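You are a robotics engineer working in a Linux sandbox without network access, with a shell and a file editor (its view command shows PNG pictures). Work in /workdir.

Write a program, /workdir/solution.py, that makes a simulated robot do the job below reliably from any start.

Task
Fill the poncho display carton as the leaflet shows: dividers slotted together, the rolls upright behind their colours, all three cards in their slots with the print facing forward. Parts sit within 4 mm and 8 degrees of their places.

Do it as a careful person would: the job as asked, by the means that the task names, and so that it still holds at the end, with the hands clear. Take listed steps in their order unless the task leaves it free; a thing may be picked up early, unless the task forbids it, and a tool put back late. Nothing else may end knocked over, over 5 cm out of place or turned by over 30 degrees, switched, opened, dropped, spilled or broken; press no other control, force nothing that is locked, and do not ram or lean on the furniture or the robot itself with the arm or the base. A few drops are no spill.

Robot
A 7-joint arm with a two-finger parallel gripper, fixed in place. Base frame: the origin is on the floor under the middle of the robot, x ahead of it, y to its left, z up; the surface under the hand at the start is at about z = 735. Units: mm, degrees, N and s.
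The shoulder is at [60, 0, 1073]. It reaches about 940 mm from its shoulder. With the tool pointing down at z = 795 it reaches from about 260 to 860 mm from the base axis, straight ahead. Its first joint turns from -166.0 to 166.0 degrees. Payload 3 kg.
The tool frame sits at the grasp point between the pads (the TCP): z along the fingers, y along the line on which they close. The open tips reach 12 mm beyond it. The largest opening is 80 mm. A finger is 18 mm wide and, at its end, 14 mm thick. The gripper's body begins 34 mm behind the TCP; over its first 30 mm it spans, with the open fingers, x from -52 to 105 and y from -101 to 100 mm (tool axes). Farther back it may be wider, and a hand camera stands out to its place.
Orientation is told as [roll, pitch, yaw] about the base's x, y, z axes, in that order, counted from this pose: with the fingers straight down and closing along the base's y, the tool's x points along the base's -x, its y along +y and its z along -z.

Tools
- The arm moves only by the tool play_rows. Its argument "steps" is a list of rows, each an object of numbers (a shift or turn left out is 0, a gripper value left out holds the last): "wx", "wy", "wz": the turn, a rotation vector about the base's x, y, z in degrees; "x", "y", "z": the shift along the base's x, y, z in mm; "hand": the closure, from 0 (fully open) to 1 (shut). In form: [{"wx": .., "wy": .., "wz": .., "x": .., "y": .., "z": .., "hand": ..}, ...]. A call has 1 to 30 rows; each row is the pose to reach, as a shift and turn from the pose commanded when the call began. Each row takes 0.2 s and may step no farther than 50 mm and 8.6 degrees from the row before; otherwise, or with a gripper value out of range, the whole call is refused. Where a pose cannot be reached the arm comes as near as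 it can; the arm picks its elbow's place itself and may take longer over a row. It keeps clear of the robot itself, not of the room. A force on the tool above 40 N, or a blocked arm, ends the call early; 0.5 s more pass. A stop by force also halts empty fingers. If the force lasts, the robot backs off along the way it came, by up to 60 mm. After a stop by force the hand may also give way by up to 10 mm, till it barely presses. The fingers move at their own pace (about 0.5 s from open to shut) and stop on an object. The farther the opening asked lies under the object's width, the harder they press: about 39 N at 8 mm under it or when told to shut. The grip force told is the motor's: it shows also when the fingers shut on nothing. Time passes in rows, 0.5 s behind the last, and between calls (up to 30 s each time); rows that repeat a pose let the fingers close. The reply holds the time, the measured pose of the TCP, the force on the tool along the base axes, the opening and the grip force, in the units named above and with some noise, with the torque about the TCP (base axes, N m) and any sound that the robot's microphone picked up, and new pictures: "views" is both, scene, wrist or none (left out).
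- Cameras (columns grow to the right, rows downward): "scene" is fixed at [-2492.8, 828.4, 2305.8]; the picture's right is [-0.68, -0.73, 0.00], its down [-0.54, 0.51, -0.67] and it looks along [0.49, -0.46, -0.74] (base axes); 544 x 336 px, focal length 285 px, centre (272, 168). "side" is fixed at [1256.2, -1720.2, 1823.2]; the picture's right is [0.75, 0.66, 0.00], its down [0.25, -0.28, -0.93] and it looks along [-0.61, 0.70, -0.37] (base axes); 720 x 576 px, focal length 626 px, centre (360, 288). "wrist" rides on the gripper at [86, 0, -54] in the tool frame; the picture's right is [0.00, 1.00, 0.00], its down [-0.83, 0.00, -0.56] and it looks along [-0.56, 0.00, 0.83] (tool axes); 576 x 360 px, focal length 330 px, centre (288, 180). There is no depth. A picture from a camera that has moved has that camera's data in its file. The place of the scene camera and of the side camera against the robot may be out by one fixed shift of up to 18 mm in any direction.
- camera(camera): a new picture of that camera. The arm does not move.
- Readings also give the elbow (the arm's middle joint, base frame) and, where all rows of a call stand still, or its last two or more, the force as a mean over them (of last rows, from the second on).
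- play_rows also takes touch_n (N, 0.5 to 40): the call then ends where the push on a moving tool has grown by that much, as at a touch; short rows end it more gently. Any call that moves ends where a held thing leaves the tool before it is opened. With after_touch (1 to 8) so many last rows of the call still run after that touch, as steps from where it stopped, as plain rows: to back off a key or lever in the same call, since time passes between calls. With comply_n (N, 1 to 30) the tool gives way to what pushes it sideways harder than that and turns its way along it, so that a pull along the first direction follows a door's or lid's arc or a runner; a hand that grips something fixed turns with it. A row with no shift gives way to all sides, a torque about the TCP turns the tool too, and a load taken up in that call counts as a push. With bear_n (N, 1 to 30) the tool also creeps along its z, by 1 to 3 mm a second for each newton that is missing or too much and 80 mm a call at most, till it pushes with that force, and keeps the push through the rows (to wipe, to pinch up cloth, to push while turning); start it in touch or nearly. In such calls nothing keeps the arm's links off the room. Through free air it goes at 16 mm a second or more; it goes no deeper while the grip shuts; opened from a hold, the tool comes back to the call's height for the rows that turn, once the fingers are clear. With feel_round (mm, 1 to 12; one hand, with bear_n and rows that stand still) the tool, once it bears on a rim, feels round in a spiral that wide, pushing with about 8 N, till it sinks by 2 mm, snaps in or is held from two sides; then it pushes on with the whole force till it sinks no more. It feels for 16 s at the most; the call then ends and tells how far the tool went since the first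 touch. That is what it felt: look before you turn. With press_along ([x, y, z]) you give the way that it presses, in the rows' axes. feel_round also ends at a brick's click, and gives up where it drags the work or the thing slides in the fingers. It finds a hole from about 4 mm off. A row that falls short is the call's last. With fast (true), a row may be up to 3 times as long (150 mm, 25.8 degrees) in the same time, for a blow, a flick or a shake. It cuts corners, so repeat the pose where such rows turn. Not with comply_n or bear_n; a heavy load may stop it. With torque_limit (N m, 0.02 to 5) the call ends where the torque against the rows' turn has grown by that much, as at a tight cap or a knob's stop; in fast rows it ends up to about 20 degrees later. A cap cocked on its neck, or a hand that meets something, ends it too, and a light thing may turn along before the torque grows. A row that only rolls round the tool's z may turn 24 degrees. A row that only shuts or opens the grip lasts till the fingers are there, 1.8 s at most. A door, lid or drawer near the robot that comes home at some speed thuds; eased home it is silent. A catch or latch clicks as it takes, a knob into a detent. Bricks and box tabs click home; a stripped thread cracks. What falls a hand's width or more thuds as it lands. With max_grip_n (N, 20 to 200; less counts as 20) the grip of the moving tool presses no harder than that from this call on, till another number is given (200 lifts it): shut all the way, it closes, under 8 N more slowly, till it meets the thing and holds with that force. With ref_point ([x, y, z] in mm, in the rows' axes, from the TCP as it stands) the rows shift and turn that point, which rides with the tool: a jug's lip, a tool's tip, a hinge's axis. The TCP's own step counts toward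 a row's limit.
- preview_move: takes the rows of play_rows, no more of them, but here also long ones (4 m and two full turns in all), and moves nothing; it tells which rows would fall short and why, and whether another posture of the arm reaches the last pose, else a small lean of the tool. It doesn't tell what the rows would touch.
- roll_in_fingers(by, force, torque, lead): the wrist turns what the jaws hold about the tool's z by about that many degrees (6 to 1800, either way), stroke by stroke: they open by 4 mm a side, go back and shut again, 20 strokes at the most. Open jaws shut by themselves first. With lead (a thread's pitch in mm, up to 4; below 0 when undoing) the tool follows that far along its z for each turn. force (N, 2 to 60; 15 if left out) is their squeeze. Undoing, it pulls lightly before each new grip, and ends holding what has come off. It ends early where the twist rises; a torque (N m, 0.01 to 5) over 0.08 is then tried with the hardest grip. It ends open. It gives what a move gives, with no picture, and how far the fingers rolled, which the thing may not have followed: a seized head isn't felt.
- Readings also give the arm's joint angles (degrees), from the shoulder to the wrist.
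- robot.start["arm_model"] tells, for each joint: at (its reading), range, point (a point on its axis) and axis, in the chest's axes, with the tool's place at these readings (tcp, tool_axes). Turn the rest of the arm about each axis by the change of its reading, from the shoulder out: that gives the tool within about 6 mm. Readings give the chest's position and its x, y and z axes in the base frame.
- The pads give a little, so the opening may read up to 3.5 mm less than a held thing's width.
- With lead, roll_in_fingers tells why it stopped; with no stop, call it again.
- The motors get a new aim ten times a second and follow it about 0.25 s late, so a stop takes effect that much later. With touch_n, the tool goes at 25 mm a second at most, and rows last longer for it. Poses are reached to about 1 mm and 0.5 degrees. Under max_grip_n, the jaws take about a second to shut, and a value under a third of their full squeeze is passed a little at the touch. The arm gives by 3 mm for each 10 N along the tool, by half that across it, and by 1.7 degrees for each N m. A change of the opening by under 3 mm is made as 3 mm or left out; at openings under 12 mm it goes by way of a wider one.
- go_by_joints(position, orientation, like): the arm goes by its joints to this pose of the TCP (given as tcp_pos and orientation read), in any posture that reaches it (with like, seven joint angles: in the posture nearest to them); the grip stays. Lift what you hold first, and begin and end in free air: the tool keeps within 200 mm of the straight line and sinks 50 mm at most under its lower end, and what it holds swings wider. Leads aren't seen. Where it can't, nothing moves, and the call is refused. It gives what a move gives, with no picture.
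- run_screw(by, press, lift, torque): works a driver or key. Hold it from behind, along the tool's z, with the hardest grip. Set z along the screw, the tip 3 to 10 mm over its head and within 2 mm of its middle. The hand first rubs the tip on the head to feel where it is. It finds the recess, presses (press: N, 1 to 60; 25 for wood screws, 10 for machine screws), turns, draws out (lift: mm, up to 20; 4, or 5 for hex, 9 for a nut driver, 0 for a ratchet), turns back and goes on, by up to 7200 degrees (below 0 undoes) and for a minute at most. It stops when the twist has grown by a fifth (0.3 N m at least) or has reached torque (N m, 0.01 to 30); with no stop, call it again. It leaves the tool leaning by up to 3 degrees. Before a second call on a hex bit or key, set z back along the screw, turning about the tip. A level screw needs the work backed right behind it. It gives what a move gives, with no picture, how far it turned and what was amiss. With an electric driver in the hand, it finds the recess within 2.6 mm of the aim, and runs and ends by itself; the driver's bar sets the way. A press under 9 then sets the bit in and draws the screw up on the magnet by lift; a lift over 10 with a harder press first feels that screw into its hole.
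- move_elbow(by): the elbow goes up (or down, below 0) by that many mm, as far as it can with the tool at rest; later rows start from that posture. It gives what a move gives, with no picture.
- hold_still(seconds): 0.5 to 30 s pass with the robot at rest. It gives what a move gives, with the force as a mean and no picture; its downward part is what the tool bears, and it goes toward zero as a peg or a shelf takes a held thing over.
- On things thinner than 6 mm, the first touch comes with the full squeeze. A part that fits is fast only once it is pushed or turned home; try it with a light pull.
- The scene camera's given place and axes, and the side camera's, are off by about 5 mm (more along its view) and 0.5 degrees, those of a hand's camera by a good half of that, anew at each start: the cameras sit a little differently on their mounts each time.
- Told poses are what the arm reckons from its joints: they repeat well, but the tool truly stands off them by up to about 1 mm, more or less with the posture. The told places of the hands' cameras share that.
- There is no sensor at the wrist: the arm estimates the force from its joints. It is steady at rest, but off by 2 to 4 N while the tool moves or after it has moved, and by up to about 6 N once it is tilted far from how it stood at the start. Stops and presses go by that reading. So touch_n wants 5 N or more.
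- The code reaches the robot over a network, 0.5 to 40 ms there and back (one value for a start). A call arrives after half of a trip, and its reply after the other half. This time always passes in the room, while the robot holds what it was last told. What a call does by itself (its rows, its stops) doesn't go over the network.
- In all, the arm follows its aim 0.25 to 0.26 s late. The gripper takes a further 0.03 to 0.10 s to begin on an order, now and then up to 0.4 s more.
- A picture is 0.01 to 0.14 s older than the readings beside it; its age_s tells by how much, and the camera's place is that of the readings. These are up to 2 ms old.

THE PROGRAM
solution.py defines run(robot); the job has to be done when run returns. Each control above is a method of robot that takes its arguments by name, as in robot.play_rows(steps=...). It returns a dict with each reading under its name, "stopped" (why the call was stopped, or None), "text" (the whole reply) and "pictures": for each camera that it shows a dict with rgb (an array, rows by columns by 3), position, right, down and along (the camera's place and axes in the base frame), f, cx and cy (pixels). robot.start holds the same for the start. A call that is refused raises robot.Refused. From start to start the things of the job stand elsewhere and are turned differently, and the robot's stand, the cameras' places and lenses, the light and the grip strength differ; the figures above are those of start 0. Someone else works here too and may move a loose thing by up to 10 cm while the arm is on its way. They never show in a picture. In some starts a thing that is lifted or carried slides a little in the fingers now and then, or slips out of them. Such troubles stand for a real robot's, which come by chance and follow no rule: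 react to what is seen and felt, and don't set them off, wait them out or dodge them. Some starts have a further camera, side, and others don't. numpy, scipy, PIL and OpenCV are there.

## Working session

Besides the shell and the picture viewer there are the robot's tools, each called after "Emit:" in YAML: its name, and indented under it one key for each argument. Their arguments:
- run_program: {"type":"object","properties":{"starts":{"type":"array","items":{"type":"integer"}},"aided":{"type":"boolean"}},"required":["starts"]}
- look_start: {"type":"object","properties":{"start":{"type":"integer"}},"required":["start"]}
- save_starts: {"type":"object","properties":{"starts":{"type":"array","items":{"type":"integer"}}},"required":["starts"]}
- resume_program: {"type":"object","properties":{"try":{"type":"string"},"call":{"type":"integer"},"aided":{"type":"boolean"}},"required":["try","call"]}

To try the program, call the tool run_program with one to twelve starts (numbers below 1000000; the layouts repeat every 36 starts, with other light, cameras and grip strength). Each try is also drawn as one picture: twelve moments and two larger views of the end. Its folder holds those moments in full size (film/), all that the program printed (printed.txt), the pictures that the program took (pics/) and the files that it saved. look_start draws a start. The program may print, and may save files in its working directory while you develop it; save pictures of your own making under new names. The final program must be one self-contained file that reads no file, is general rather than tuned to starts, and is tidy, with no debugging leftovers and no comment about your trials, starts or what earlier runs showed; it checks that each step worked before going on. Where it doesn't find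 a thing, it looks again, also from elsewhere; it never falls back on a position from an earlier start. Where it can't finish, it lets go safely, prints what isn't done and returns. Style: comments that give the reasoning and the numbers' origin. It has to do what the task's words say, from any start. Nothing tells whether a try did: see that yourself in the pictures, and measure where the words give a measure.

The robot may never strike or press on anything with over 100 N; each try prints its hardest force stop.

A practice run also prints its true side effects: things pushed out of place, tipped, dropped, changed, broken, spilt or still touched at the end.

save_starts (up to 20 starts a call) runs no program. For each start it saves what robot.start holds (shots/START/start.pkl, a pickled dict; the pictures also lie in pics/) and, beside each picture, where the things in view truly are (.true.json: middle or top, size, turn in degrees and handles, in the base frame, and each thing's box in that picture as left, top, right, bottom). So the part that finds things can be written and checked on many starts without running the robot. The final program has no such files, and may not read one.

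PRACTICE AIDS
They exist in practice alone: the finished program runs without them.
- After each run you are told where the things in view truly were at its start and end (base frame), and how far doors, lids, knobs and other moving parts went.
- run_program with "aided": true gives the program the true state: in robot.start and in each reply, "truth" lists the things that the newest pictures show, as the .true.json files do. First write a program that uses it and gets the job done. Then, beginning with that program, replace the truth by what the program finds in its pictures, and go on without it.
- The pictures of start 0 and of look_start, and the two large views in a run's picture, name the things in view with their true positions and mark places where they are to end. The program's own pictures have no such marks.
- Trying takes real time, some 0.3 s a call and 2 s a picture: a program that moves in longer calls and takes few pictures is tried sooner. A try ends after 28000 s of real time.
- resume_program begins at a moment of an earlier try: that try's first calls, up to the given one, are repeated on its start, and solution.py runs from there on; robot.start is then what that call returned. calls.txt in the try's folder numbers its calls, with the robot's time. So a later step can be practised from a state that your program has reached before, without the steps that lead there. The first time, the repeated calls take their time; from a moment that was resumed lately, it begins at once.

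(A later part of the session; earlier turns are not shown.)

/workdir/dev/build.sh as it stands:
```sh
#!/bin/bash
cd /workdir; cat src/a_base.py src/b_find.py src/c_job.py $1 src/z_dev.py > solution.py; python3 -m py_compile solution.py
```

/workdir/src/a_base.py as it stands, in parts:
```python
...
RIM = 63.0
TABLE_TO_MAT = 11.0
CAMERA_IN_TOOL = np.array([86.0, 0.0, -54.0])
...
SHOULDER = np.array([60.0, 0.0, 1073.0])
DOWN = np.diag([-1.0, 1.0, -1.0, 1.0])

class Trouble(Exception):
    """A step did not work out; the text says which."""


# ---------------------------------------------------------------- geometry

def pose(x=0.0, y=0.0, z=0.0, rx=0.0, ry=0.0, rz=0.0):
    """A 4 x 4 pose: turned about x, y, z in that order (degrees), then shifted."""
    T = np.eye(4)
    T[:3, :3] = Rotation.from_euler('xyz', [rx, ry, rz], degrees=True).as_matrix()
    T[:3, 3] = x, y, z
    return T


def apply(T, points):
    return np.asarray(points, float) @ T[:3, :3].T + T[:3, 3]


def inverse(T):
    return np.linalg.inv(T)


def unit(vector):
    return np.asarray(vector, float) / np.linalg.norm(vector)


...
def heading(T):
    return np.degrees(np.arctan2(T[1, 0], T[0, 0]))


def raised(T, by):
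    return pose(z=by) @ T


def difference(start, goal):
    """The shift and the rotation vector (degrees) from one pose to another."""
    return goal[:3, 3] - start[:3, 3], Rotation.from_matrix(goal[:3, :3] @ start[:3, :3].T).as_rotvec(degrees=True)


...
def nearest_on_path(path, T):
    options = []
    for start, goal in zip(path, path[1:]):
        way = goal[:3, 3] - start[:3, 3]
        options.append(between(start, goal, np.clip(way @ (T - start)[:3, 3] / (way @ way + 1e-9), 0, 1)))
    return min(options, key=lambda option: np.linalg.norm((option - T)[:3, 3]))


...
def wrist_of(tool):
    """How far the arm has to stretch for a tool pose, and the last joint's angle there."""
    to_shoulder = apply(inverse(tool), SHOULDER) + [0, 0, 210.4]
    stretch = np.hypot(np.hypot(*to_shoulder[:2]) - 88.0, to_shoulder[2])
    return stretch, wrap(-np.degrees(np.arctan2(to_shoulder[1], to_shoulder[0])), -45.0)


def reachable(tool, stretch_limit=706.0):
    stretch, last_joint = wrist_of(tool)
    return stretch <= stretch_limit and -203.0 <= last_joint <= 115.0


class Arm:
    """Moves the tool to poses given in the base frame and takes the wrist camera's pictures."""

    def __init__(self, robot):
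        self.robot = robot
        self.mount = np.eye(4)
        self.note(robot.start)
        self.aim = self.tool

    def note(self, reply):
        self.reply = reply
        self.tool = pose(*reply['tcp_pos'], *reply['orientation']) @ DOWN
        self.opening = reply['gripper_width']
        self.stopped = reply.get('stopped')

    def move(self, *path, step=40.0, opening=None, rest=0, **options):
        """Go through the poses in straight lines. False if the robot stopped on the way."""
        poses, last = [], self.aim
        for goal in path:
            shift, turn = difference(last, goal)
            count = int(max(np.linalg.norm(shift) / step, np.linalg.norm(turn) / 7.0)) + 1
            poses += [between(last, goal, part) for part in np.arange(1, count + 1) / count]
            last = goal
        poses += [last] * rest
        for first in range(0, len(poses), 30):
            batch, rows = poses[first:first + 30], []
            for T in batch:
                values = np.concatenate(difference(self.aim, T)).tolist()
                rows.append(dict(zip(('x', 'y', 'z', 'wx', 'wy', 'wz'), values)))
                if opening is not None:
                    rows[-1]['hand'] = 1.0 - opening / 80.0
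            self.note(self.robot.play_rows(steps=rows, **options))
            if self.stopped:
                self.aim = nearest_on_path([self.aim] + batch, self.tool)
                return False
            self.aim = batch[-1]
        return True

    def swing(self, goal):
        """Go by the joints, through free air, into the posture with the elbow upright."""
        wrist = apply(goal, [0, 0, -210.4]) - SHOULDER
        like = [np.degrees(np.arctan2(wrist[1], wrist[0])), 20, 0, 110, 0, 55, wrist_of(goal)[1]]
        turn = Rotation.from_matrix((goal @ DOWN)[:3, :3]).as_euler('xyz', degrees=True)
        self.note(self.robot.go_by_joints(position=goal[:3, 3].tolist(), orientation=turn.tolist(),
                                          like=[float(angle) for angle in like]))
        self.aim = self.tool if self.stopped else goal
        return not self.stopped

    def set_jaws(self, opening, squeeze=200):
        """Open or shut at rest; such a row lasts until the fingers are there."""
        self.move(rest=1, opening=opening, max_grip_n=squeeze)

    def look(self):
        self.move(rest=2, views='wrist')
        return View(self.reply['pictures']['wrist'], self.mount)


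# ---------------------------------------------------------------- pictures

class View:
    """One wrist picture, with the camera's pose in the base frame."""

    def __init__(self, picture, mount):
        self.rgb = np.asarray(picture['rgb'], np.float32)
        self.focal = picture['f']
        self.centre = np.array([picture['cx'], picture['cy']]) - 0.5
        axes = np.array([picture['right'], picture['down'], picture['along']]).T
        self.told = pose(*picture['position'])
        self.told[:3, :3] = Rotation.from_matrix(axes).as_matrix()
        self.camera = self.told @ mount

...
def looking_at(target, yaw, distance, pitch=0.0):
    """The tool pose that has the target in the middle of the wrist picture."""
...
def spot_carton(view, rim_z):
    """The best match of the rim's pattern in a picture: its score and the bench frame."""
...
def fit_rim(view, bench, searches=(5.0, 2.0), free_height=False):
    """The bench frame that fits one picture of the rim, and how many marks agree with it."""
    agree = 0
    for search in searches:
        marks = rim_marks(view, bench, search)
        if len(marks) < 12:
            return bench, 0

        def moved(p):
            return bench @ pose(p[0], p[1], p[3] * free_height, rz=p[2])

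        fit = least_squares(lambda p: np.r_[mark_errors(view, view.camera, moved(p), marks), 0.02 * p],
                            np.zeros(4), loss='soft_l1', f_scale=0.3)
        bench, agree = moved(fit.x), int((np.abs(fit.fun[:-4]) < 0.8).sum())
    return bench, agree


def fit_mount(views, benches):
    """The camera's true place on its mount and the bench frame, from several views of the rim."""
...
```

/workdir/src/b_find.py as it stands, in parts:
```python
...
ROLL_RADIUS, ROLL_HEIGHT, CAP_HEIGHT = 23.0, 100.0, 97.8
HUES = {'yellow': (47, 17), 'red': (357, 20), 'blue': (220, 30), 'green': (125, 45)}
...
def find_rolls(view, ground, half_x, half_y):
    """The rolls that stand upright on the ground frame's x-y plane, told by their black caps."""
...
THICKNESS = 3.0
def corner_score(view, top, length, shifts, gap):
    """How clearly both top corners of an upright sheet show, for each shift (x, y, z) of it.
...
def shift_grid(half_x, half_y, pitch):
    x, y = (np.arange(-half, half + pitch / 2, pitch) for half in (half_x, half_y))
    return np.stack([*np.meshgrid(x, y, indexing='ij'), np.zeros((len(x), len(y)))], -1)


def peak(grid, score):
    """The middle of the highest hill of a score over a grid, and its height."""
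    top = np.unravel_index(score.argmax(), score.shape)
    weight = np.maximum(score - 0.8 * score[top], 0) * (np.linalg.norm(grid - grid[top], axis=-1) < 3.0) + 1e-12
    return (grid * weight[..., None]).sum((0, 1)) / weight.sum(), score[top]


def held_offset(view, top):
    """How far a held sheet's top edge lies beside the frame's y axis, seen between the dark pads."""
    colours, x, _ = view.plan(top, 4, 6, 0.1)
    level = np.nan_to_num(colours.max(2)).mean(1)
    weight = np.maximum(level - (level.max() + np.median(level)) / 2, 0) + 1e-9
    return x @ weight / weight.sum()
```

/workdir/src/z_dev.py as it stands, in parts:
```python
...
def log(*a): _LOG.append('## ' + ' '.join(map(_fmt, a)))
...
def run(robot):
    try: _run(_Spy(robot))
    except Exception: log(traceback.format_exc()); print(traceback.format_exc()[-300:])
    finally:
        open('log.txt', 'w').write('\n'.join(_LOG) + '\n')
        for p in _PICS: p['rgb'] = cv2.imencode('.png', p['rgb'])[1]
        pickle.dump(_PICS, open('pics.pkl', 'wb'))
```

```bash
cd /workdir; cp -r src /tmp/src_v1; python3 - <<'EOF'
s=open('src/a_base.py').read()
s=s.replace('''    """A step did not work out; the text says which."""
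''','''    """A step did not work out; the text says which."""


class Lost(Trouble):
    """The held thing has left the fingers."""
''')
s=s.replace('''class Arm:
''','''def within_reach(tool):
    """The pose, drawn toward the shoulder on its level as far as it takes to reach it."""
    inward = unit([*(SHOULDER - tool[:3, 3])[:2], 0.0])
    for distance in range(0, 200, 5):
        nearer = pose(*(distance * inward)) @ tool
        if wrist_of(nearer)[0] <= STRETCH_LIMIT:
            break
    return nearer


def room_for(tool, opening, points):
    """The least distance between the hand and some points."""
    seen = apply(inverse(tool), points)
    seen[:, 1] = np.abs(seen[:, 1])
    pad = opening / 2
    boxes = (((-9, pad, -8), (9, pad + 15, 12)), ((-11, pad, -34), (11, pad + 24, -8)),
             ((-52, 0, -120), (33, 101, -34)), ((33, 0, -120), (105, 50, -38)))
    return min(np.linalg.norm(np.maximum(low - seen, seen - high).clip(0), axis=1).min() for low, high in boxes)


class Arm:
''')
s=s.replace('''def reachable(tool, stretch_limit=706.0):
    stretch, last_joint = wrist_of(tool)
    return stretch <= stretch_limit and''','''def reachable(tool):
    stretch, last_joint = wrist_of(tool)
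    return stretch <= STRETCH_LIMIT and''')
s=s.replace('''DOWN = np''','''STRETCH_LIMIT = 710.0
DOWN = np''')
s=s.replace('''        self.mount = np.eye(4)
        self.note(robot.start)
        self.aim = self.tool
''','''        self.mount = np.eye(4)
        self.held_width = None
        self.note(robot.start)
        self.aim = self.tool
''')
s=s.replace('''        self.stopped = reply.get('stopped')
''','''        self.stopped = reply.get('stopped')

    def check_hold(self):
        left = 'left the tool' in (self.stopped or '')
        if left:
            self.aim = self.tool
        if self.held_width is not None and (left or self.opening < 0.6 * self.held_width):
            self.held_width = None
            raise Lost('it slipped out of the fingers')
''')
s=s.replace('''            if self.stopped:
                self.aim = nearest_on_path([self.aim] + batch, self.tool)
                return False
            self.aim = batch[-1]
''','''            self.aim = nearest_on_path([self.aim] + batch, self.tool) if self.stopped else batch[-1]
            self.check_hold()
            if self.stopped:
                return False
''')
s=s.replace('''        self.aim = self.tool if self.stopped else goal
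        return not self.stopped
''','''        self.aim = self.tool if self.stopped else goal
        self.check_hold()
        return not self.stopped
''')
s=s.replace('''    def set_jaws(self, opening, squeeze=200):
        """Open or shut at rest; such a row lasts until the fingers are there."""
        self.move(rest=1, opening=opening, max_grip_n=squeeze)

    def look(self):
        self.move(rest=2, views='wrist')
        return View(self.reply['pictures']['wrist'], self.mount)
''','''    def set_jaws(self, opening, squeeze=200):
        """Open or shut at rest; such a row lasts until the fingers are there."""
        self.held_width = None
        if abs(self.opening - opening) > 1.0:
            self.move(rest=1, opening=opening, max_grip_n=squeeze)

    def grasp(self, width, squeeze):
        """Shut the jaws; True if they hold something of that width."""
        self.set_jaws(0, squeeze)
        if max(1.0, width - 4.0) < self.opening < width + 2.0:
            self.held_width = self.opening
        return self.held_width is not None

    def view(self):
        return View(self.reply['pictures']['wrist'], self.tool, self.mount)

    def look(self):
        self.move(rest=2, views='wrist')
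        return self.view()
''')
s=s.replace("def __init__(self, picture, mount):","def __init__(self, picture, tool, mount):").replace("self.told = pose(*picture['position'])","self.told = pose(*apply(tool, CAMERA_IN_TOOL))")
s=s.replace('''    """The bench frame that fits one picture of the rim, and how many marks agree with it."""
    agree = 0
''','''    """The bench frame that fits one picture of the rim, and how many marks agree with it.

    The count is that of the long or of the short edges, whichever is less.
    """
''')
s=s.replace('''        bench, agree = moved(fit.x), int((np.abs(fit.fun[:-4]) < 0.8).sum())
    return bench, agree
''','''        bench = moved(fit.x)
    return bench, int(marks[np.abs(fit.fun[:-4]) < 0.8, 5:7].sum(0).min())
''')
open('src/a_base.py','w').write(s)
s=open('src/b_find.py').read()
s=s[:s.index('\n\ndef held_offset')]
open('src/b_find.py','w').write(s)
EOF
cat > src/c_job.py <<'EOF'


# ---------------------------------------------------------------- the job

Sheet = namedtuple('Sheet', 'name length height foot stand seat')
DIVIDERS = ([Sheet('long divider', 221, 56, 221, pose(43.1 * k), pose(u, 0, 4)) for k, u in enumerate((26.5, -26.5))]
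            + [Sheet('short divider', 154, 56, 154, pose(43.1 * k), pose(0, v, 4, rz=-90))
               for k, v in enumerate((53, 0, -53), start=2)])
CARDS = [Sheet('header card', 220, 122, 154, pose(271), pose(84, 0, 33)),
         Sheet('ONE SIZE card', 52, 66, 46, pose(224, -55), pose(-84, -55, 33)),
         Sheet('NEW card', 52, 66, 46, pose(224, 55), pose(-84, 55, 33))]
Cell = namedtuple('Cell', 'name colour place')
CELLS = [Cell(f'{colour} roll', colour, (u, v, 4.0))
         for colour, v in zip(HUES, (79.5, 26.5, -26.5, -79.5)) for u in (53.0, 0.0, -53.0)]
ROLL_GRIP = 78.0
ROLL_OUTLINE = np.array([(radius * np.cos(angle), radius * np.sin(angle), z)
                         for radius, z in ((23, 45), (23, 60), (23, 74), (23, 87), (15, 96), (5, 100))
                         for angle in np.radians(np.arange(0, 360, 15))])
RIM_OUTLINE = np.array([(u, side * 115, RIM) for side in (-1, 1) for u in range(-90, 91, 10)]
                       + [(side * 90, v, RIM) for side in (-1, 1) for v in range(-110, 111, 10)])
LEAFLET = np.array([(322 + 0.58 * z, v, z) for v in range(-485, -60, 15) for z in range(0, 200, 15)])
TRAVEL = 230.0


class Job:
    def __init__(self, robot):
        self.arm = Arm(robot)
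        self.bench = None
        self.rack = None
        self.rolls = []
        self.filled = []
        self.travel = TRAVEL

    # ------------------------------------------------------------ getting about

    def at_travel_height(self, tool):
        return within_reach(raised(tool, max(0.0, self.bench[2, 3] + self.travel - tool[2, 3])))

    def move(self, *path, **options):
        if not self.arm.move(*path, **options):
            raise Trouble(f'the arm was {self.arm.stopped}')

    def go(self, tool):
        """Up, across and down to a pose in free air."""
        arm = self.arm
        if arm.aim[2, 3] < self.bench[2, 3] + self.travel - 15:
            self.move(self.at_travel_height(arm.aim))
        high = self.at_travel_height(tool)
        if not arm.swing(high):
            raise Trouble(f'the arm was {arm.stopped}')
        if tool[2, 3] < high[2, 3] - 1:
            self.move(tool)

    def look_at(self, point, yaw, distance, pitch=0.0):
        self.go(looking_at(apply(self.bench, point), heading(self.bench) + yaw, distance, pitch))
        return self.arm.look()

    def obstacles(self, but=None):
        places = ([roll.place for roll in self.rolls if roll is not but]
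                  + [apply(self.bench, cell.place) for cell in self.filled])
        return np.vstack([apply(self.rack, LEAFLET), apply(self.bench, RIM_OUTLINE)]
                         + [place + ROLL_OUTLINE for place in places])

    def let_go(self, opening):
        self.arm.set_jaws(opening)
        self.move(within_reach(raised(self.arm.aim, 35)), step=12)

    # ------------------------------------------------------------ the carton and the rack

    def find_carton(self):
        arm, rim_z = self.arm, 735.0 + TABLE_TO_MAT + RIM
        azimuth = np.degrees(np.arctan2(arm.tool[1, 3], arm.tool[0, 3]))
        view = arm.view()
        for turn in (0, 30, -30, 60, -60, None):
            bench, agree = fit_rim(view, spot_carton(view, rim_z)[1], free_height=True)
            log('spot', agree)
            if agree >= 16:
                self.bench = bench
                return
            if turn is not None:
                arm.swing(looking_at(apply(pose(rz=azimuth + turn), [610, 0, rim_z]), azimuth + turn, 460, 10))
                view = arm.look()
        raise Trouble('the carton was not found')

    def calibrate(self):
        views, benches = [], []
        for point, yaw, distance, pitch in (((0, 0), -60, 280, 0), ((0, 90), 0, 300, 0), ((0, -90), 0, 300, 0),
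                                            ((-110, 0), 90, 300, 0), ((50, 0), 90, 300, 0), ((0, 0), 90, 270, 30),
                                            ((0, 0), 180, 280, 0), ((0, 0), 180, 260, 20)):
            view = self.look_at((*point, RIM), yaw, distance, pitch)
            bench, agree = fit_rim(view, self.bench, (8.0, 3.0, 1.5), True)
            if agree >= 12:
                views.append(view)
                benches.append(bench)
        self.arm.mount, self.bench, error = fit_mount(views, benches)
        log('cal', len(views), error, self.arm.mount[:3, 3], self.bench[:3, 3], heading(self.bench))

    def follow_carton(self, view, guess, least):
        bench, agree = fit_rim(view, guess, (4.0, 1.5))
        e = inverse(self.bench) @ bench
        log('track', agree, e[:2, 3], heading(e))
        if agree >= least:
            self.bench = bench
        return agree >= least

    def check_carton(self, yaw):
        for distance, pitch in ((300, 0), (400, 25)):
            view = self.look_at((0, 0, RIM), yaw, distance, pitch)
            if self.follow_carton(view, self.bench, 8):
                return
        for side in (0, 60, -60):
            view = self.look_at((0, side, RIM), yaw, 450, 25)
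            if self.follow_carton(view, spot_carton(view, self.bench[2, 3] + RIM)[1], 8):
                log('CARTON MOVED')
                return self.check_carton(yaw)
        raise Trouble('the carton was not found')

    def find_rack(self):
        guess = self.bench @ pose(-155, 275)
        view = self.look_at((-40, 275, 56), 0, 330)
        grid = shift_grid(12, 12, 0.5)
        score = sum(corner_score(view, guess @ sheet.stand @ pose(z=sheet.height), sheet.length, grid, 1.0)
                    for sheet in DIVIDERS) / 5
        shift, clarity = peak(grid, score)
        self.rack = guess @ pose(*shift) @ pose(0.5)
        log('rack', shift, clarity)

    # ------------------------------------------------------------ dividers and cards

    def find_sheet(self, sheet):
        foot = self.rack @ sheet.stand
        self.arm.set_jaws(80)
        for distance, pitch in ((260, 0), (300, 12)):
            view = self.look_at(apply(inverse(self.bench) @ foot, (0, 0, sheet.height)), 0, distance, pitch)
            grid = shift_grid(3 + sheet.height / 15, 25, 0.4)
            shift, clarity = peak(grid, corner_score(view, foot @ pose(z=sheet.height), sheet.length, grid, 1.0))
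            log('sheet', sheet.name, shift, clarity)
            if clarity > 0.22:
                return foot @ pose(0, shift[1])
        log('SHEET GONE')
        for yaw in (0, 90):
            self.look_at((-40, 200, 0), yaw, 480, 20)
        raise Trouble(f'the {sheet.name} is not in its stand')

    def plan_grip(self, sheet, foot):
        """The grip nearest to the middle and to upright that reaches both the stand and the slot."""
        seat, obstacles = self.bench @ sheet.seat, self.obstacles()
        small = sheet.length < 100
        leans = (-3.5,) if sheet is DIVIDERS[-1] else (0.0, -2.5)
        options = [(tilt + shift / 3 - lean + (side < 0), tilt, shift, lean, side)
                   for tilt in range(0, 48, 3) for shift in range(0, sheet.length // 2 - 12, 6)
                   for lean in leans for side in (90, -90)]
        for _, tilt, shift, lean, side in sorted(options):
            grip = pose(0, -shift, sheet.height - (8 if small else 12), rx=tilt) @ pose(rz=side) @ DOWN
            leaning = foot @ pose(ry=lean)
            tools = leaning @ grip, raised(seat @ grip, 24)
            if (all(reachable(raised(tool, up)) for tool in tools for up in (0, 25))
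                    and all(room_for(tool, 3, obstacles) > 2 for tool in tools)):
                log('grip', sheet.name, tilt, side, lean, shift)
                return grip, leaning
        raise Trouble(f'the {sheet.name} is out of reach')

    def take_sheet(self, sheet, foot):
        arm = self.arm
        grip, foot = self.plan_grip(sheet, foot)
        tool = foot @ grip
        arm.set_jaws(18 + sheet.height / 5 if 'card' in sheet.name else 22)
        aside = pose(*(foot[:3, 0] * (-15 if sheet is DIVIDERS[-1] else 0)))
        above = tool @ pose(z=-38)
        self.go(within_reach(aside @ tool @ pose(z=-65)))
        self.move(aside @ above, above, tool, touch_n=8)
        if not arm.grasp(THICKNESS, 40):
            raise Trouble(f'the fingers missed the {sheet.name}')
        arm.look()
        shift, turn = difference(grip, inverse(foot) @ arm.tool)
        grip = pose(0, *(grip[1:3, 3] + shift[1:]), rx=turn[0]) @ pose(*-grip[:3, 3]) @ grip
        self.travel = max(TRAVEL, sheet.height + 150)
        self.move(foot @ pose(z=16) @ inverse(foot) @ tool, step=6)
        self.move(within_reach(aside @ foot @ pose(z=40) @ inverse(foot) @ tool), step=15)
        return grip

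    def over_slot(self, sheet, grip, height, along=0.0, across=0.0, tip=0.0):
        """The tool pose that has the sheet's leading corner so high over the rim, the other `tip` mm higher."""
        corner = pose(0, -sheet.foot / 2)
        return (self.bench @ sheet.seat @ pose(across, along, RIM - sheet.seat[2, 3] + height)
                @ corner @ pose(rx=np.degrees(tip / sheet.foot)) @ inverse(corner) @ grip)

    def enter_divider(self, sheet, grip):
        def at(*place, **more):
            return self.over_slot(sheet, grip, *place, **more)

        self.move(at(60), at(16, 3.0, tip=14))
        self.arm.look()
        entered = self.arm.move(at(-4, 3.0, tip=14), at(-4, -1.5, tip=14), at(-18, -0.6, tip=14), at(-25, -0.8),
                                step=3, touch_n=8)
        return (-0.8, 0.0) if entered else None

    def enter_card(self, sheet, grip):
        arm, tip = self.arm, 4 + sheet.foot / 40

        def at(*place, **more):
            return self.over_slot(sheet, grip, *place, **more)

        self.go(at(90, across=25 * np.sign(sheet.seat[0, 3])))
        self.follow_carton(arm.look(), self.bench, 0)
        self.move(at(60), at(14, tip=tip))
        arm.look()
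        for across in (0, 0.5, -0.5, 1.0, -1.0, 1.5, -1.5, 0.2, -0.2, 2.0, -2.0):
            entered = arm.move(at(4, 0, across, tip), at(-5, 0, across, tip), step=2, touch_n=6)
            corner = apply(inverse(self.bench @ sheet.seat) @ arm.tool @ inverse(grip), (0, -sheet.foot / 2, 0))
            log('entry', sheet.name, across, entered, corner + (0, sheet.foot / 2, -30))
            if entered:
                arm.look()
                return (0.0, across) if arm.move(at(-12, 0, across), step=2, touch_n=9) else None
            self.move(raised(arm.aim, 5))
        return None

    def level_on_mat(self, sheet, grip):
        """Stand the held sheet on the mat, which squares it up in the fingers and shows how far it has slid."""
        spot = self.rack @ pose(5, -275)
        self.go(raised(spot @ grip, 30))
        self.arm.move(raised(spot @ grip, -8), step=3, touch_n=12)
        slid = (self.arm.tool - spot @ grip)[2, 3]
        log('levelled', slid)
        return raised(grip, slid)

    def insert_sheet(self, sheet, grip):
        """Lower the sheet into its slot; gives how far the hand stopped short of the seat."""
        arm = self.arm
        for attempt in range(4):
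            if attempt:
                grip = self.level_on_mat(sheet, grip)
            self.check_carton(90 + heading(sheet.seat))
            place = self.enter_card(sheet, grip) if 'card' in sheet.name else self.enter_divider(sheet, grip)
            if place is not None:
                seated, obstacles = self.over_slot(sheet, grip, sheet.seat[2, 3] - RIM, *place), self.obstacles()
                lowest = next((up for up in range(-6, 24) if room_for(raised(seated, up), 14, obstacles) > 2), 24)
                touched = not arm.move(raised(seated, lowest), step=4, touch_n=9)
                short = (arm.tool - seated)[2, 3]
                log('seated', sheet.name, lowest, touched, short, arm.reply['contact_force'])
                arm.look()
                if short < max(lowest + 3, 12):
                    return short
            log('MISSED', sheet.name)
            arm.look()
            self.move(self.over_slot(sheet, grip, 20), step=8)
        raise Trouble(f'the {sheet.name} does not go into its slot')

    def press_home(self, sheet):
        """Press on the sheet's top with the fingertips; gives how high it stands over its seat."""
        arm = self.arm
        touching = self.bench @ sheet.seat @ pose(z=sheet.height + 12) @ DOWN
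        if 'short' in sheet.name:
            touching = self.bench @ sheet.seat @ pose(7, 0, sheet.height + 12, rz=90) @ DOWN
        arm.set_jaws(0, 20)
        self.go(within_reach(raised(touching, 32)))
        arm.move(raised(touching, 32), raised(touching, -5), step=3, touch_n=7)
        high = (arm.tool - touching)[2, 3]
        log('pressed', high)
        self.move(within_reach(raised(touching, 35)))
        return high

    def fit_sheet(self, sheet):
        short = self.insert_sheet(sheet, self.take_sheet(sheet, self.find_sheet(sheet)))
        self.let_go(14)
        self.travel = TRAVEL
        if short > 1.5 and self.press_home(sheet) > 3.0:
            log('NOT HOME', sheet.name)

    # ------------------------------------------------------------ rolls

    def survey_rolls(self):
        self.arm.set_jaws(80)
        view = self.look_at((-30, -270, 100), 0, 350, 12)
        before = self.rolls
        self.rolls = [roll for roll in find_rolls(view, self.bench @ pose(-20, -250), 260, 260)
                      if not self.in_carton(roll.place)]
        log('rolls', len(self.rolls), 'filled', len(self.filled))

    def in_carton(self, place):
        u, v, _ = apply(inverse(self.bench), place)
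        return abs(u) < 90 and abs(v) < 115

    def roll_grip(self, roll):
        """The most upright grip for a roll that is within reach and leaves the hand room."""
        obstacles = self.obstacles(but=roll)
        for lean in sorted(range(-36, 37, 4), key=abs):
            options = []
            for yaw in range(-135, 225, 15):
                tool = (pose(*roll.place, rz=heading(self.bench) + yaw)
                        @ pose(z=ROLL_GRIP + min(abs(lean) / 3, 5), ry=lean) @ DOWN)
                if reachable(tool) and reachable(raised(tool, 30)):
                    room = room_for(tool, 60, obstacles)
                    if room > 2:
                        options.append((min(room, 8) - abs(yaw - 45) / 90, yaw, tool))
            if options:
                return max(options)[2], lean
        return None, None

    def take_roll(self, colour):
        """Pick up a roll of that colour. Gives the tool's pose against the roll's foot."""
        arm = self.arm
        options = [(roll, *self.roll_grip(roll)) for roll in self.rolls if roll.colour == colour]
        options = [option for option in options if option[1] is not None]
        if not options:
            log('ROLL GONE')
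            for yaw in (0, 90):
                self.look_at((-40, -200, 0), yaw, 480, 20)
            raise Trouble(f'no {colour} roll stands within reach')
        roll, tool, lean = min(options, key=lambda option: (abs(option[2]), np.linalg.norm(option[0].place)))
        arm.set_jaws(60)
        self.go(within_reach(tool @ pose(z=-85)))
        near = [seen for seen in find_rolls(arm.look(), pose(*roll.place), 8, 8) if seen.colour == colour]
        if not near or np.linalg.norm(near[0].place - roll.place) > 4:
            log('ROLL MOVED', colour, roll.place)
            raise Trouble(f'the {colour} roll has been moved')
        log('roll', colour, lean, near[0].place - roll.place)
        tool = pose(*(near[0].place - roll.place)) @ tool
        self.move(tool @ pose(z=-42))
        self.move(tool, touch_n=8)
        if not arm.grasp(2 * ROLL_RADIUS, 25):
            raise Trouble(f'the fingers missed the {colour} roll')
        self.rolls = [other for other in self.rolls if other is not roll]
        self.move(raised(tool, 30), step=15)
        return pose(*-near[0].place) @ tool, lean

    def set_roll_down(self, grip):
        """Stand the held roll on the freest spot of the mat that is near the robot."""
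        obstacles = self.obstacles()
        spots = [apply(self.rack, (u, v, 0)) for u in range(20, 200, 20) for v in range(-640, -450, 20)]
        spot = max(spots, key=lambda spot: min(np.linalg.norm((obstacles - spot)[:, :2], axis=1).min(), 70)
                   + 5 * min(room_for(pose(*spot) @ grip, 60, obstacles), 10) - np.linalg.norm(spot) / 100)
        tool = pose(*spot) @ grip
        self.go(raised(tool, 25))
        self.arm.move(raised(tool, -6), step=5, touch_n=8)
        self.let_go(60)

    def fit_roll(self, cell):
        arm = self.arm
        grip, lean = self.take_roll(cell.colour)
        if lean:
            self.set_roll_down(grip)
            self.survey_rolls()
            return self.fit_roll(cell)
        for _ in range(3):
            self.check_carton(45)
            seated = self.bench @ pose(*cell.place, rz=45) @ pose(z=ROLL_GRIP) @ DOWN
            self.move(raised(seated, 125), raised(seated, 78))
            arm.look()
            touched = not arm.move(raised(seated, -5), touch_n=9, step=6)
            short = (arm.tool - seated)[2, 3]
            log('placed', cell.colour, touched, short)
            if short < 20:
                self.let_go(54)
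                self.filled.append(cell)
                return
            log('MISSED')
        raise Trouble(f'the {cell.name} does not go into its cell')

    # ------------------------------------------------------------ all of it

    def do(self):
        self.find_carton()
        self.calibrate()
        self.find_rack()
        self.survey_rolls()
        for part in DIVIDERS + CELLS + CARDS:
            for attempt in range(3):
                try:
                    self.fit_roll(part) if isinstance(part, Cell) else self.fit_sheet(part)
                    break
                except Trouble as trouble:
                    log('TROUBLE', part.name, trouble)
                    if self.arm.held_width:
                        raise
                    self.arm.look()
                    self.travel = TRAVEL
                    self.let_go(60 if isinstance(part, Cell) else 22)
                    if isinstance(part, Cell):
                        self.survey_rolls()
            else:
                return
        self.arm.set_jaws(80)
        self.look_at((0, 0, RIM), 0, 330)
        self.look_at((0, 0, RIM), 90, 330, 25)


def run(robot):
    Job(robot).do()
EOF
sed -i "s/print(traceback.format_exc()\[-300:\])/print(traceback.format_exc()[-120:])/" src/z_dev.py
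cat > dev/sum.py <<'EOF'
import sys,re,glob
# short summary of runs
for d in [x for a in sys.argv[1:] for x in sorted(glob.glob(f'/workdir/runs/{a}*'),key=lambda x:int(x.split('start')[1]))]:
    try: L=open(d+'/log.txt').read().split('\n')
    except Exception: print(d,'no log'); continue
    out=[]; last=''
    for l in L:
        if l.startswith('## '):
            w=l[3:].split()
            num=[float(x) for x in re.findall(r'-?\d+\.?\d*',l)]
            if w[0]=='cal': out.append(f'cal{w[1]}/{w[2]}')
            elif w[0]=='track':
                if num[0]<9 or max(map(abs,num[1:3]))>3: out.append(f'track({num[0]:.0f},{num[1]},{num[2]})')
            elif w[0]=='seated': out.append(f'{w[1][:3]}:{num[1]:.0f}')
            elif w[0]=='placed':
                if abs(num[0])>2: out.append(f'{w[1]}:{num[0]:.0f}')
            elif w[0]=='entry': out.append(f"{'+' if 'True' in l else 'x'}{num[1]:.1f}")
            elif w[0]=='pressed': out.append(f'p{num[0]:.1f}')
            elif w[0]=='grip':
                if num[0] or num[3]: out.append(f'g{num[0]:.0f}/{num[1]:.0f}/{num[3]:.0f}')
            elif w[0]=='roll':
                if num[0]: out.append(f'lean{num[0]:.0f}')
            elif w[0]=='sheet':
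                if num[-1]<0.3 or abs(num[1])>1: out.append(f'sheet({w[1]},{num[0]},{num[1]},{num[-1]})')
            elif w[0]=='rolls':
                if num[0]+num[1]!=12: out.append(l[3:])
            elif w[0] in ('rack','spot'): pass
            else: out.append(f'[{last}] '+l[3:90])
        elif re.match(r'\d+ t=',l):
            last=l.split()[0]
            if 'STOP' in l and 'touch' not in l.split('STOP')[1]: out.append(f"[{last} {l.split()[2].split('/',1)[-1]} {re.search(r'p=.*?]',l)[0]} w={re.search(r' w=(\S+)',l)[1]} {l.split('STOP: ')[1][:70]}]")
            elif '|' in l: out.append(f"[{last} {l.split('|',1)[1][:80]}]")
        elif l and not l.startswith(' '): out.append(l[:150])
    print(d.split('/')[-1],last,' '.join(out))
EOF
dev/build.sh
```

```text
(no output)
```

Emit:
run_program:
  starts: [3,7,13,16,19,35]
  aided: true

```text
start 3: the program ran to its end; ended at 702 s after 465 calls; force stops 0; side effects: poncho header is still touched; picture: runs/013_start3/film.png
truly, at the start (base frame, mm): long divider middle [131.0, 590.0, 774.0], turned -45.0 degrees; long divider middle [161.0, 621.0, 774.0], turned -45.0 degrees; short divider middle [192.0, 651.0, 774.0], turned -45.0 degrees; short divider middle [222.0, 682.0, 774.0], turned -45.0 degrees; short divider middle [252.0, 712.0, 774.0], turned -45.0 degrees; yellow poncho roll middle [589.0, 163.0, 796.0], turned -40.0 degrees; yellow poncho roll middle [652.0, 321.0, 796.0], turned -15.0 degrees; yellow poncho roll middle [468.0, 270.0, 796.0], turned -70.0 degrees; red poncho roll middle [642.0, 212.0, 796.0], turned -35.0 degrees; red poncho roll middle [700.0, 386.0, 796.0], turned -50.0 degrees; red poncho roll middle [526.0, 328.0, 796.0], turned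 -69.0 degrees; blue poncho roll middle [700.0, 270.0, 796.0], turned -34.0 degrees; blue poncho roll middle [526.0, 212.0, 796.0], turned -53.0 degrees; blue poncho roll middle [576.0, 397.0, 796.0], turned 99.0 degrees; green poncho roll middle [758.0, 328.0, 796.0], turned -33.0 degrees; green poncho roll middle [584.0, 270.0, 796.0], turned -52.0 degrees
truly, at the end (base frame, mm): long divider middle [455.0, 521.0, 778.0], turned -45.0 degrees; long divider middle [418.0, 483.0, 778.0], turned -45.0 degrees; short divider middle [400.0, 540.0, 778.0], turned -135.0 degrees; short divider middle [437.0, 502.0, 778.0], turned -135.0 degrees; short divider middle [474.0, 465.0, 778.0], turned -135.0 degrees; yellow poncho roll middle [380.0, 559.0, 800.0], turned -40.0 degrees; yellow poncho roll middle [343.0, 520.0, 800.0], turned -11.0 degrees; yellow poncho roll middle [418.0, 595.0, 800.0], turned -70.0 degrees; red poncho roll middle [419.0, 520.0, 800.0], turned -35.0 degrees; red poncho roll middle [382.0, 483.0, 800.0], turned -50.0 degrees; red poncho roll middle [457.0, 557.0, 800.0], turned -69.0 degrees; blue poncho roll middle [419.0, 446.0, 800.0], turned -34.0 degrees; blue poncho roll middle [493.0, 521.0, 800.0], turned -53.0 degrees; blue poncho roll middle [456.0, 484.0, 800.0], turned 99.0 degrees; green poncho roll middle [456.0, 408.0, 800.0], turned -34.0 degrees; green poncho roll middle [531.0, 483.0, 800.0], turned -52.0 degrees
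se Trouble(f'the {sheet.name} does not go into its slot')
<run_path>.Trouble: the header card does not go into its slot

start 7: the program ran to its end; ended at 532 s after 351 calls; force stops 0; side effects: none; picture: runs/013_start7/film.png
truly, at the start (base frame, mm): long divider middle [202.0, 590.0, 774.0], turned -45.0 degrees; long divider middle [232.0, 621.0, 774.0], turned -45.0 degrees; short divider middle [262.0, 651.0, 774.0], turned -45.0 degrees; short divider middle [293.0, 682.0, 774.0], turned -45.0 degrees; short divider middle [323.0, 712.0, 774.0], turned -45.0 degrees; yellow poncho roll middle [655.0, 154.0, 796.0], turned -36.0 degrees; yellow poncho roll middle [713.0, 328.0, 796.0], turned -51.0 degrees; yellow poncho roll middle [539.0, 270.0, 796.0], turned -70.0 degrees; red poncho roll middle [713.0, 212.0, 796.0], turned -35.0 degrees; red poncho roll middle [761.0, 376.0, 796.0], turned 26.0 degrees; red poncho roll middle [597.0, 328.0, 796.0], turned -69.0 degrees; blue poncho roll middle [775.0, 259.0, 796.0], turned -117.0 degrees; blue poncho roll middle [605.0, 219.0, 796.0], turned 37.0 degrees; blue poncho roll middle [655.0, 386.0, 796.0], turned -68.0 degrees; green poncho roll middle [840.0, 338.0, 796.0], turned -71.0 degrees; green poncho roll middle [655.0, 270.0, 796.0], turned -52.0 degrees
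truly, at the end (base frame, mm): long divider middle [525.0, 524.0, 778.0], turned -45.0 degrees; long divider middle [487.0, 486.0, 778.0], turned -45.0 degrees; short divider middle [469.0, 542.0, 778.0], turned -135.0 degrees; short divider middle [507.0, 505.0, 778.0], turned -135.0 degrees; short divider middle [543.0, 468.0, 778.0], turned -135.0 degrees; yellow poncho roll middle [450.0, 561.0, 800.0], turned -36.0 degrees; yellow poncho roll middle [413.0, 524.0, 800.0], turned -51.0 degrees; yellow poncho roll middle [489.0, 599.0, 800.0], turned -70.0 degrees; red poncho roll middle [487.0, 524.0, 800.0], turned -35.0 degrees; red poncho roll middle [451.0, 486.0, 800.0], turned 26.0 degrees; red poncho roll middle [526.0, 560.0, 800.0], turned -69.0 degrees; blue poncho roll middle [487.0, 448.0, 800.0], turned -117.0 degrees; blue poncho roll middle [562.0, 523.0, 800.0], turned 37.0 degrees; blue poncho roll middle [525.0, 486.0, 800.0], turned -68.0 degrees; green poncho roll middle [840.0, 338.0, 796.0], turned -71.0 degrees; green poncho roll middle [600.0, 486.0, 800.0], turned -52.0 degrees

start 13: the program ran to its end; ended at 645 s after 425 calls; force stops 0; side effects: poncho header is still touched; picture: runs/013_start13/film.png
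truly, at the start (base frame, mm): long divider middle [95.0, 626.0, 774.0], turned -45.0 degrees; long divider middle [126.0, 656.0, 774.0], turned -45.0 degrees; short divider middle [156.0, 687.0, 774.0], turned -45.0 degrees; short divider middle [187.0, 717.0, 774.0], turned -45.0 degrees; short divider middle [217.0, 747.0, 774.0], turned -45.0 degrees; yellow poncho roll middle [549.0, 190.0, 796.0], turned -36.0 degrees; yellow poncho roll middle [607.0, 363.0, 796.0], turned -51.0 degrees; yellow poncho roll middle [433.0, 305.0, 796.0], turned -70.0 degrees; red poncho roll middle [607.0, 247.0, 796.0], turned -35.0 degrees; red poncho roll middle [665.0, 421.0, 796.0], turned -50.0 degrees; red poncho roll middle [491.0, 363.0, 796.0], turned -69.0 degrees; blue poncho roll middle [665.0, 305.0, 796.0], turned -34.0 degrees; blue poncho roll middle [491.0, 247.0, 796.0], turned -53.0 degrees; blue poncho roll middle [549.0, 421.0, 796.0], turned -68.0 degrees; green poncho roll middle [723.0, 363.0, 796.0], turned -33.0 degrees; green poncho roll middle [549.0, 305.0, 796.0], turned -52.0 degrees
truly, at the end (base frame, mm): long divider middle [419.0, 557.0, 778.0], turned -45.0 degrees; long divider middle [382.0, 520.0, 778.0], turned -45.0 degrees; short divider middle [364.0, 576.0, 778.0], turned -135.0 degrees; short divider middle [401.0, 538.0, 778.0], turned -135.0 degrees; short divider middle [438.0, 501.0, 778.0], turned -135.0 degrees; yellow poncho roll middle [344.0, 595.0, 800.0], turned -36.0 degrees; yellow poncho roll middle [307.0, 557.0, 800.0], turned -51.0 degrees; yellow poncho roll middle [381.0, 633.0, 800.0], turned -70.0 degrees; red poncho roll middle [382.0, 557.0, 800.0], turned -35.0 degrees; red poncho roll middle [344.0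, 520.0, 800.0], turned -50.0 degrees; red poncho roll middle [420.0, 594.0, 800.0], turned -69.0 degrees; blue poncho roll middle [382.0, 483.0, 800.0], turned -34.0 degrees; blue poncho roll middle [457.0, 557.0, 800.0], turned -53.0 degrees; blue poncho roll middle [419.0, 521.0, 800.0], turned -68.0 degrees; green poncho roll middle [419.0, 445.0, 800.0], turned -33.0 degrees; green poncho roll middle [494.0, 520.0, 800.0], turned -52.0 degrees
se Trouble(f'the {sheet.name} does not go into its slot')
<run_path>.Trouble: the header card does not go into its slot

start 16: the program ran to its end; ended at 584 s after 389 calls; force stops 0; side effects: none; picture: runs/013_start16/film.png
truly, at the start (base frame, mm): long divider middle [237.0, 555.0, 774.0], turned -45.0 degrees; long divider middle [267.0, 585.0, 774.0], turned -45.0 degrees; short divider middle [298.0, 616.0, 774.0], turned -45.0 degrees; short divider middle [328.0, 646.0, 774.0], turned -45.0 degrees; short divider middle [359.0, 677.0, 774.0], turned -45.0 degrees; yellow poncho roll middle [690.0, 119.0, 796.0], turned -36.0 degrees; yellow poncho roll middle [748.0, 293.0, 796.0], turned -51.0 degrees; yellow poncho roll middle [583.0, 249.0, 796.0], turned -43.0 degrees; red poncho roll middle [748.0, 177.0, 796.0], turned -35.0 degrees; red poncho roll middle [806.0, 351.0, 796.0], turned -50.0 degrees; red poncho roll middle [632.0, 293.0, 796.0], turned -69.0 degrees; blue poncho roll middle [806.0, 235.0, 796.0], turned -34.0 degrees; blue poncho roll middle [634.0, 168.0, 796.0], turned 45.0 degrees; blue poncho roll middle [690.0, 351.0, 796.0], turned -68.0 degrees; green poncho roll middle [880.0, 294.0, 796.0], turned -47.0 degrees; green poncho roll middle [690.0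, 235.0, 796.0], turned -52.0 degrees
truly, at the end (base frame, mm): long divider middle [560.0, 486.0, 778.0], turned -45.0 degrees; long divider middle [523.0, 448.0, 778.0], turned -46.0 degrees; short divider middle [505.0, 505.0, 778.0], turned -136.0 degrees; short divider middle [542.0, 467.0, 778.0], turned -135.0 degrees; short divider middle [579.0, 430.0, 778.0], turned -135.0 degrees; yellow poncho roll middle [487.0, 523.0, 800.0], turned -36.0 degrees; yellow poncho roll middle [449.0, 487.0, 800.0], turned -51.0 degrees; yellow poncho roll middle [524.0, 560.0, 800.0], turned -44.0 degrees; red poncho roll middle [523.0, 485.0, 800.0], turned -35.0 degrees; red poncho roll middle [486.0, 448.0, 800.0], turned -50.0 degrees; red poncho roll middle [561.0, 522.0, 800.0], turned -69.0 degrees; blue poncho roll middle [522.0, 410.0, 800.0], turned -34.0 degrees; blue poncho roll middle [599.0, 485.0, 800.0], turned 45.0 degrees; blue poncho roll middle [561.0, 448.0, 800.0], turned -68.0 degrees; green poncho roll middle [880.0, 294.0, 796.0], turned -48.0 degrees; green poncho roll middle [636.0, 447.0, 800.0], turned -52.0 degrees

start 19: the program ran to its end; ended at 561 s after 369 calls; force stops 0; side effects: poncho header is still touched; picture: runs/013_start19/film.png
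truly, at the start (base frame, mm): long divider middle [166.0, 626.0, 774.0], turned -45.0 degrees; long divider middle [197.0, 656.0, 774.0], turned -45.0 degrees; short divider middle [227.0, 687.0, 774.0], turned -45.0 degrees; short divider middle [257.0, 717.0, 774.0], turned -45.0 degrees; short divider middle [288.0, 747.0, 774.0], turned -45.0 degrees; yellow poncho roll middle [619.0, 189.0, 796.0], turned -36.0 degrees; yellow poncho roll middle [677.0, 363.0, 796.0], turned -51.0 degrees; yellow poncho roll middle [503.0, 305.0, 796.0], turned -70.0 degrees; red poncho roll middle [677.0, 247.0, 796.0], turned -35.0 degrees; red poncho roll middle [735.0, 421.0, 796.0], turned -50.0 degrees; red poncho roll middle [561.0, 363.0, 796.0], turned -69.0 degrees; blue poncho roll middle [735.0, 305.0, 796.0], turned -34.0 degrees; blue poncho roll middle [561.0, 247.0, 796.0], turned -53.0 degrees; blue poncho roll middle [619.0, 421.0, 796.0], turned -68.0 degrees; green poncho roll middle [807.0, 375.0, 796.0], turned -33.0 degrees; green poncho roll middle [619.0, 305.0, 796.0], turned -52.0 degrees
truly, at the end (base frame, mm): long divider middle [488.0, 557.0, 778.0], turned -45.0 degrees; long divider middle [451.0, 519.0, 778.0], turned -45.0 degrees; short divider middle [433.0, 575.0, 778.0], turned -135.0 degrees; short divider middle [470.0, 538.0, 778.0], turned -135.0 degrees; short divider middle [508.0, 500.0, 778.0], turned -135.0 degrees; yellow poncho roll middle [414.0, 594.0, 800.0], turned -36.0 degrees; yellow poncho roll middle [376.0, 556.0, 800.0], turned -51.0 degrees; yellow poncho roll middle [452.0, 630.0, 800.0], turned -70.0 degrees; red poncho roll middle [451.0, 556.0, 800.0], turned -35.0 degrees; red poncho roll middle [414.0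, 519.0, 800.0], turned -50.0 degrees; red poncho roll middle [489.0, 594.0, 800.0], turned -69.0 degrees; blue poncho roll middle [451.0, 481.0, 800.0], turned -34.0 degrees; blue poncho roll middle [526.0, 556.0, 800.0], turned -53.0 degrees; blue poncho roll middle [488.0, 519.0, 800.0], turned -68.0 degrees; green poncho roll middle [489.0, 444.0, 800.0], turned -33.0 degrees; green poncho roll middle [564.0, 518.0, 800.0], turned -52.0 degrees
ols/robot_link.py", line 53, in _answer
Refused: it found no way there; nothing moved

start 35: the program ran to its end; ended at 677 s after 443 calls; force stops 0; side effects: none; picture: runs/013_start35/film.png
truly, at the start (base frame, mm): long divider middle [25.0, 626.0, 774.0], turned -45.0 degrees; long divider middle [55.0, 656.0, 774.0], turned -45.0 degrees; short divider middle [86.0, 687.0, 774.0], turned -45.0 degrees; short divider middle [116.0, 717.0, 774.0], turned -45.0 degrees; short divider middle [146.0, 747.0, 774.0], turned -45.0 degrees; yellow poncho roll middle [478.0, 189.0, 796.0], turned -36.0 degrees; yellow poncho roll middle [536.0, 363.0, 796.0], turned -51.0 degrees; yellow poncho roll middle [362.0, 305.0, 796.0], turned -70.0 degrees; red poncho roll middle [536.0, 247.0, 796.0], turned -35.0 degrees; red poncho roll middle [589.0, 405.0, 796.0], turned -35.0 degrees; red poncho roll middle [420.0, 363.0, 796.0], turned -69.0 degrees; blue poncho roll middle [594.0, 305.0, 796.0], turned -34.0 degrees; blue poncho roll middle [420.0, 247.0, 796.0], turned -53.0 degrees; blue poncho roll middle [478.0, 421.0, 796.0], turned -68.0 degrees; green poncho roll middle [652.0, 363.0, 796.0], turned -33.0 degrees; green poncho roll middle [478.0, 305.0, 796.0], turned -52.0 degrees
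truly, at the end (base frame, mm): long divider middle [347.0, 557.0, 778.0], turned -45.0 degrees; long divider middle [310.0, 519.0, 778.0], turned -45.0 degrees; short divider middle [291.0, 575.0, 778.0], turned -135.0 degrees; short divider middle [329.0, 538.0, 778.0], turned -135.0 degrees; short divider middle [366.0, 501.0, 778.0], turned -135.0 degrees; yellow poncho roll middle [272.0, 594.0, 800.0], turned -36.0 degrees; yellow poncho roll middle [235.0, 556.0, 800.0], turned -36.0 degrees; yellow poncho roll middle [309.0, 631.0, 800.0], turned -71.0 degrees; red poncho roll middle [310.0, 556.0, 800.0], turned -35.0 degrees; red poncho roll middle [272.0, 519.0, 800.0], turned -34.0 degrees; red poncho roll middle [347.0, 593.0, 800.0], turned -69.0 degrees; blue poncho roll middle [309.0, 481.0, 800.0], turned -34.0 degrees; blue poncho roll middle [385.0, 555.0, 800.0], turned -53.0 degrees; blue poncho roll middle [348.0, 518.0, 800.0], turned -68.0 degrees; green poncho roll middle [349.0, 445.0, 800.0], turned -34.0 degrees; green poncho roll middle [422.0, 519.0, 800.0], turned -52.0 degrees
```

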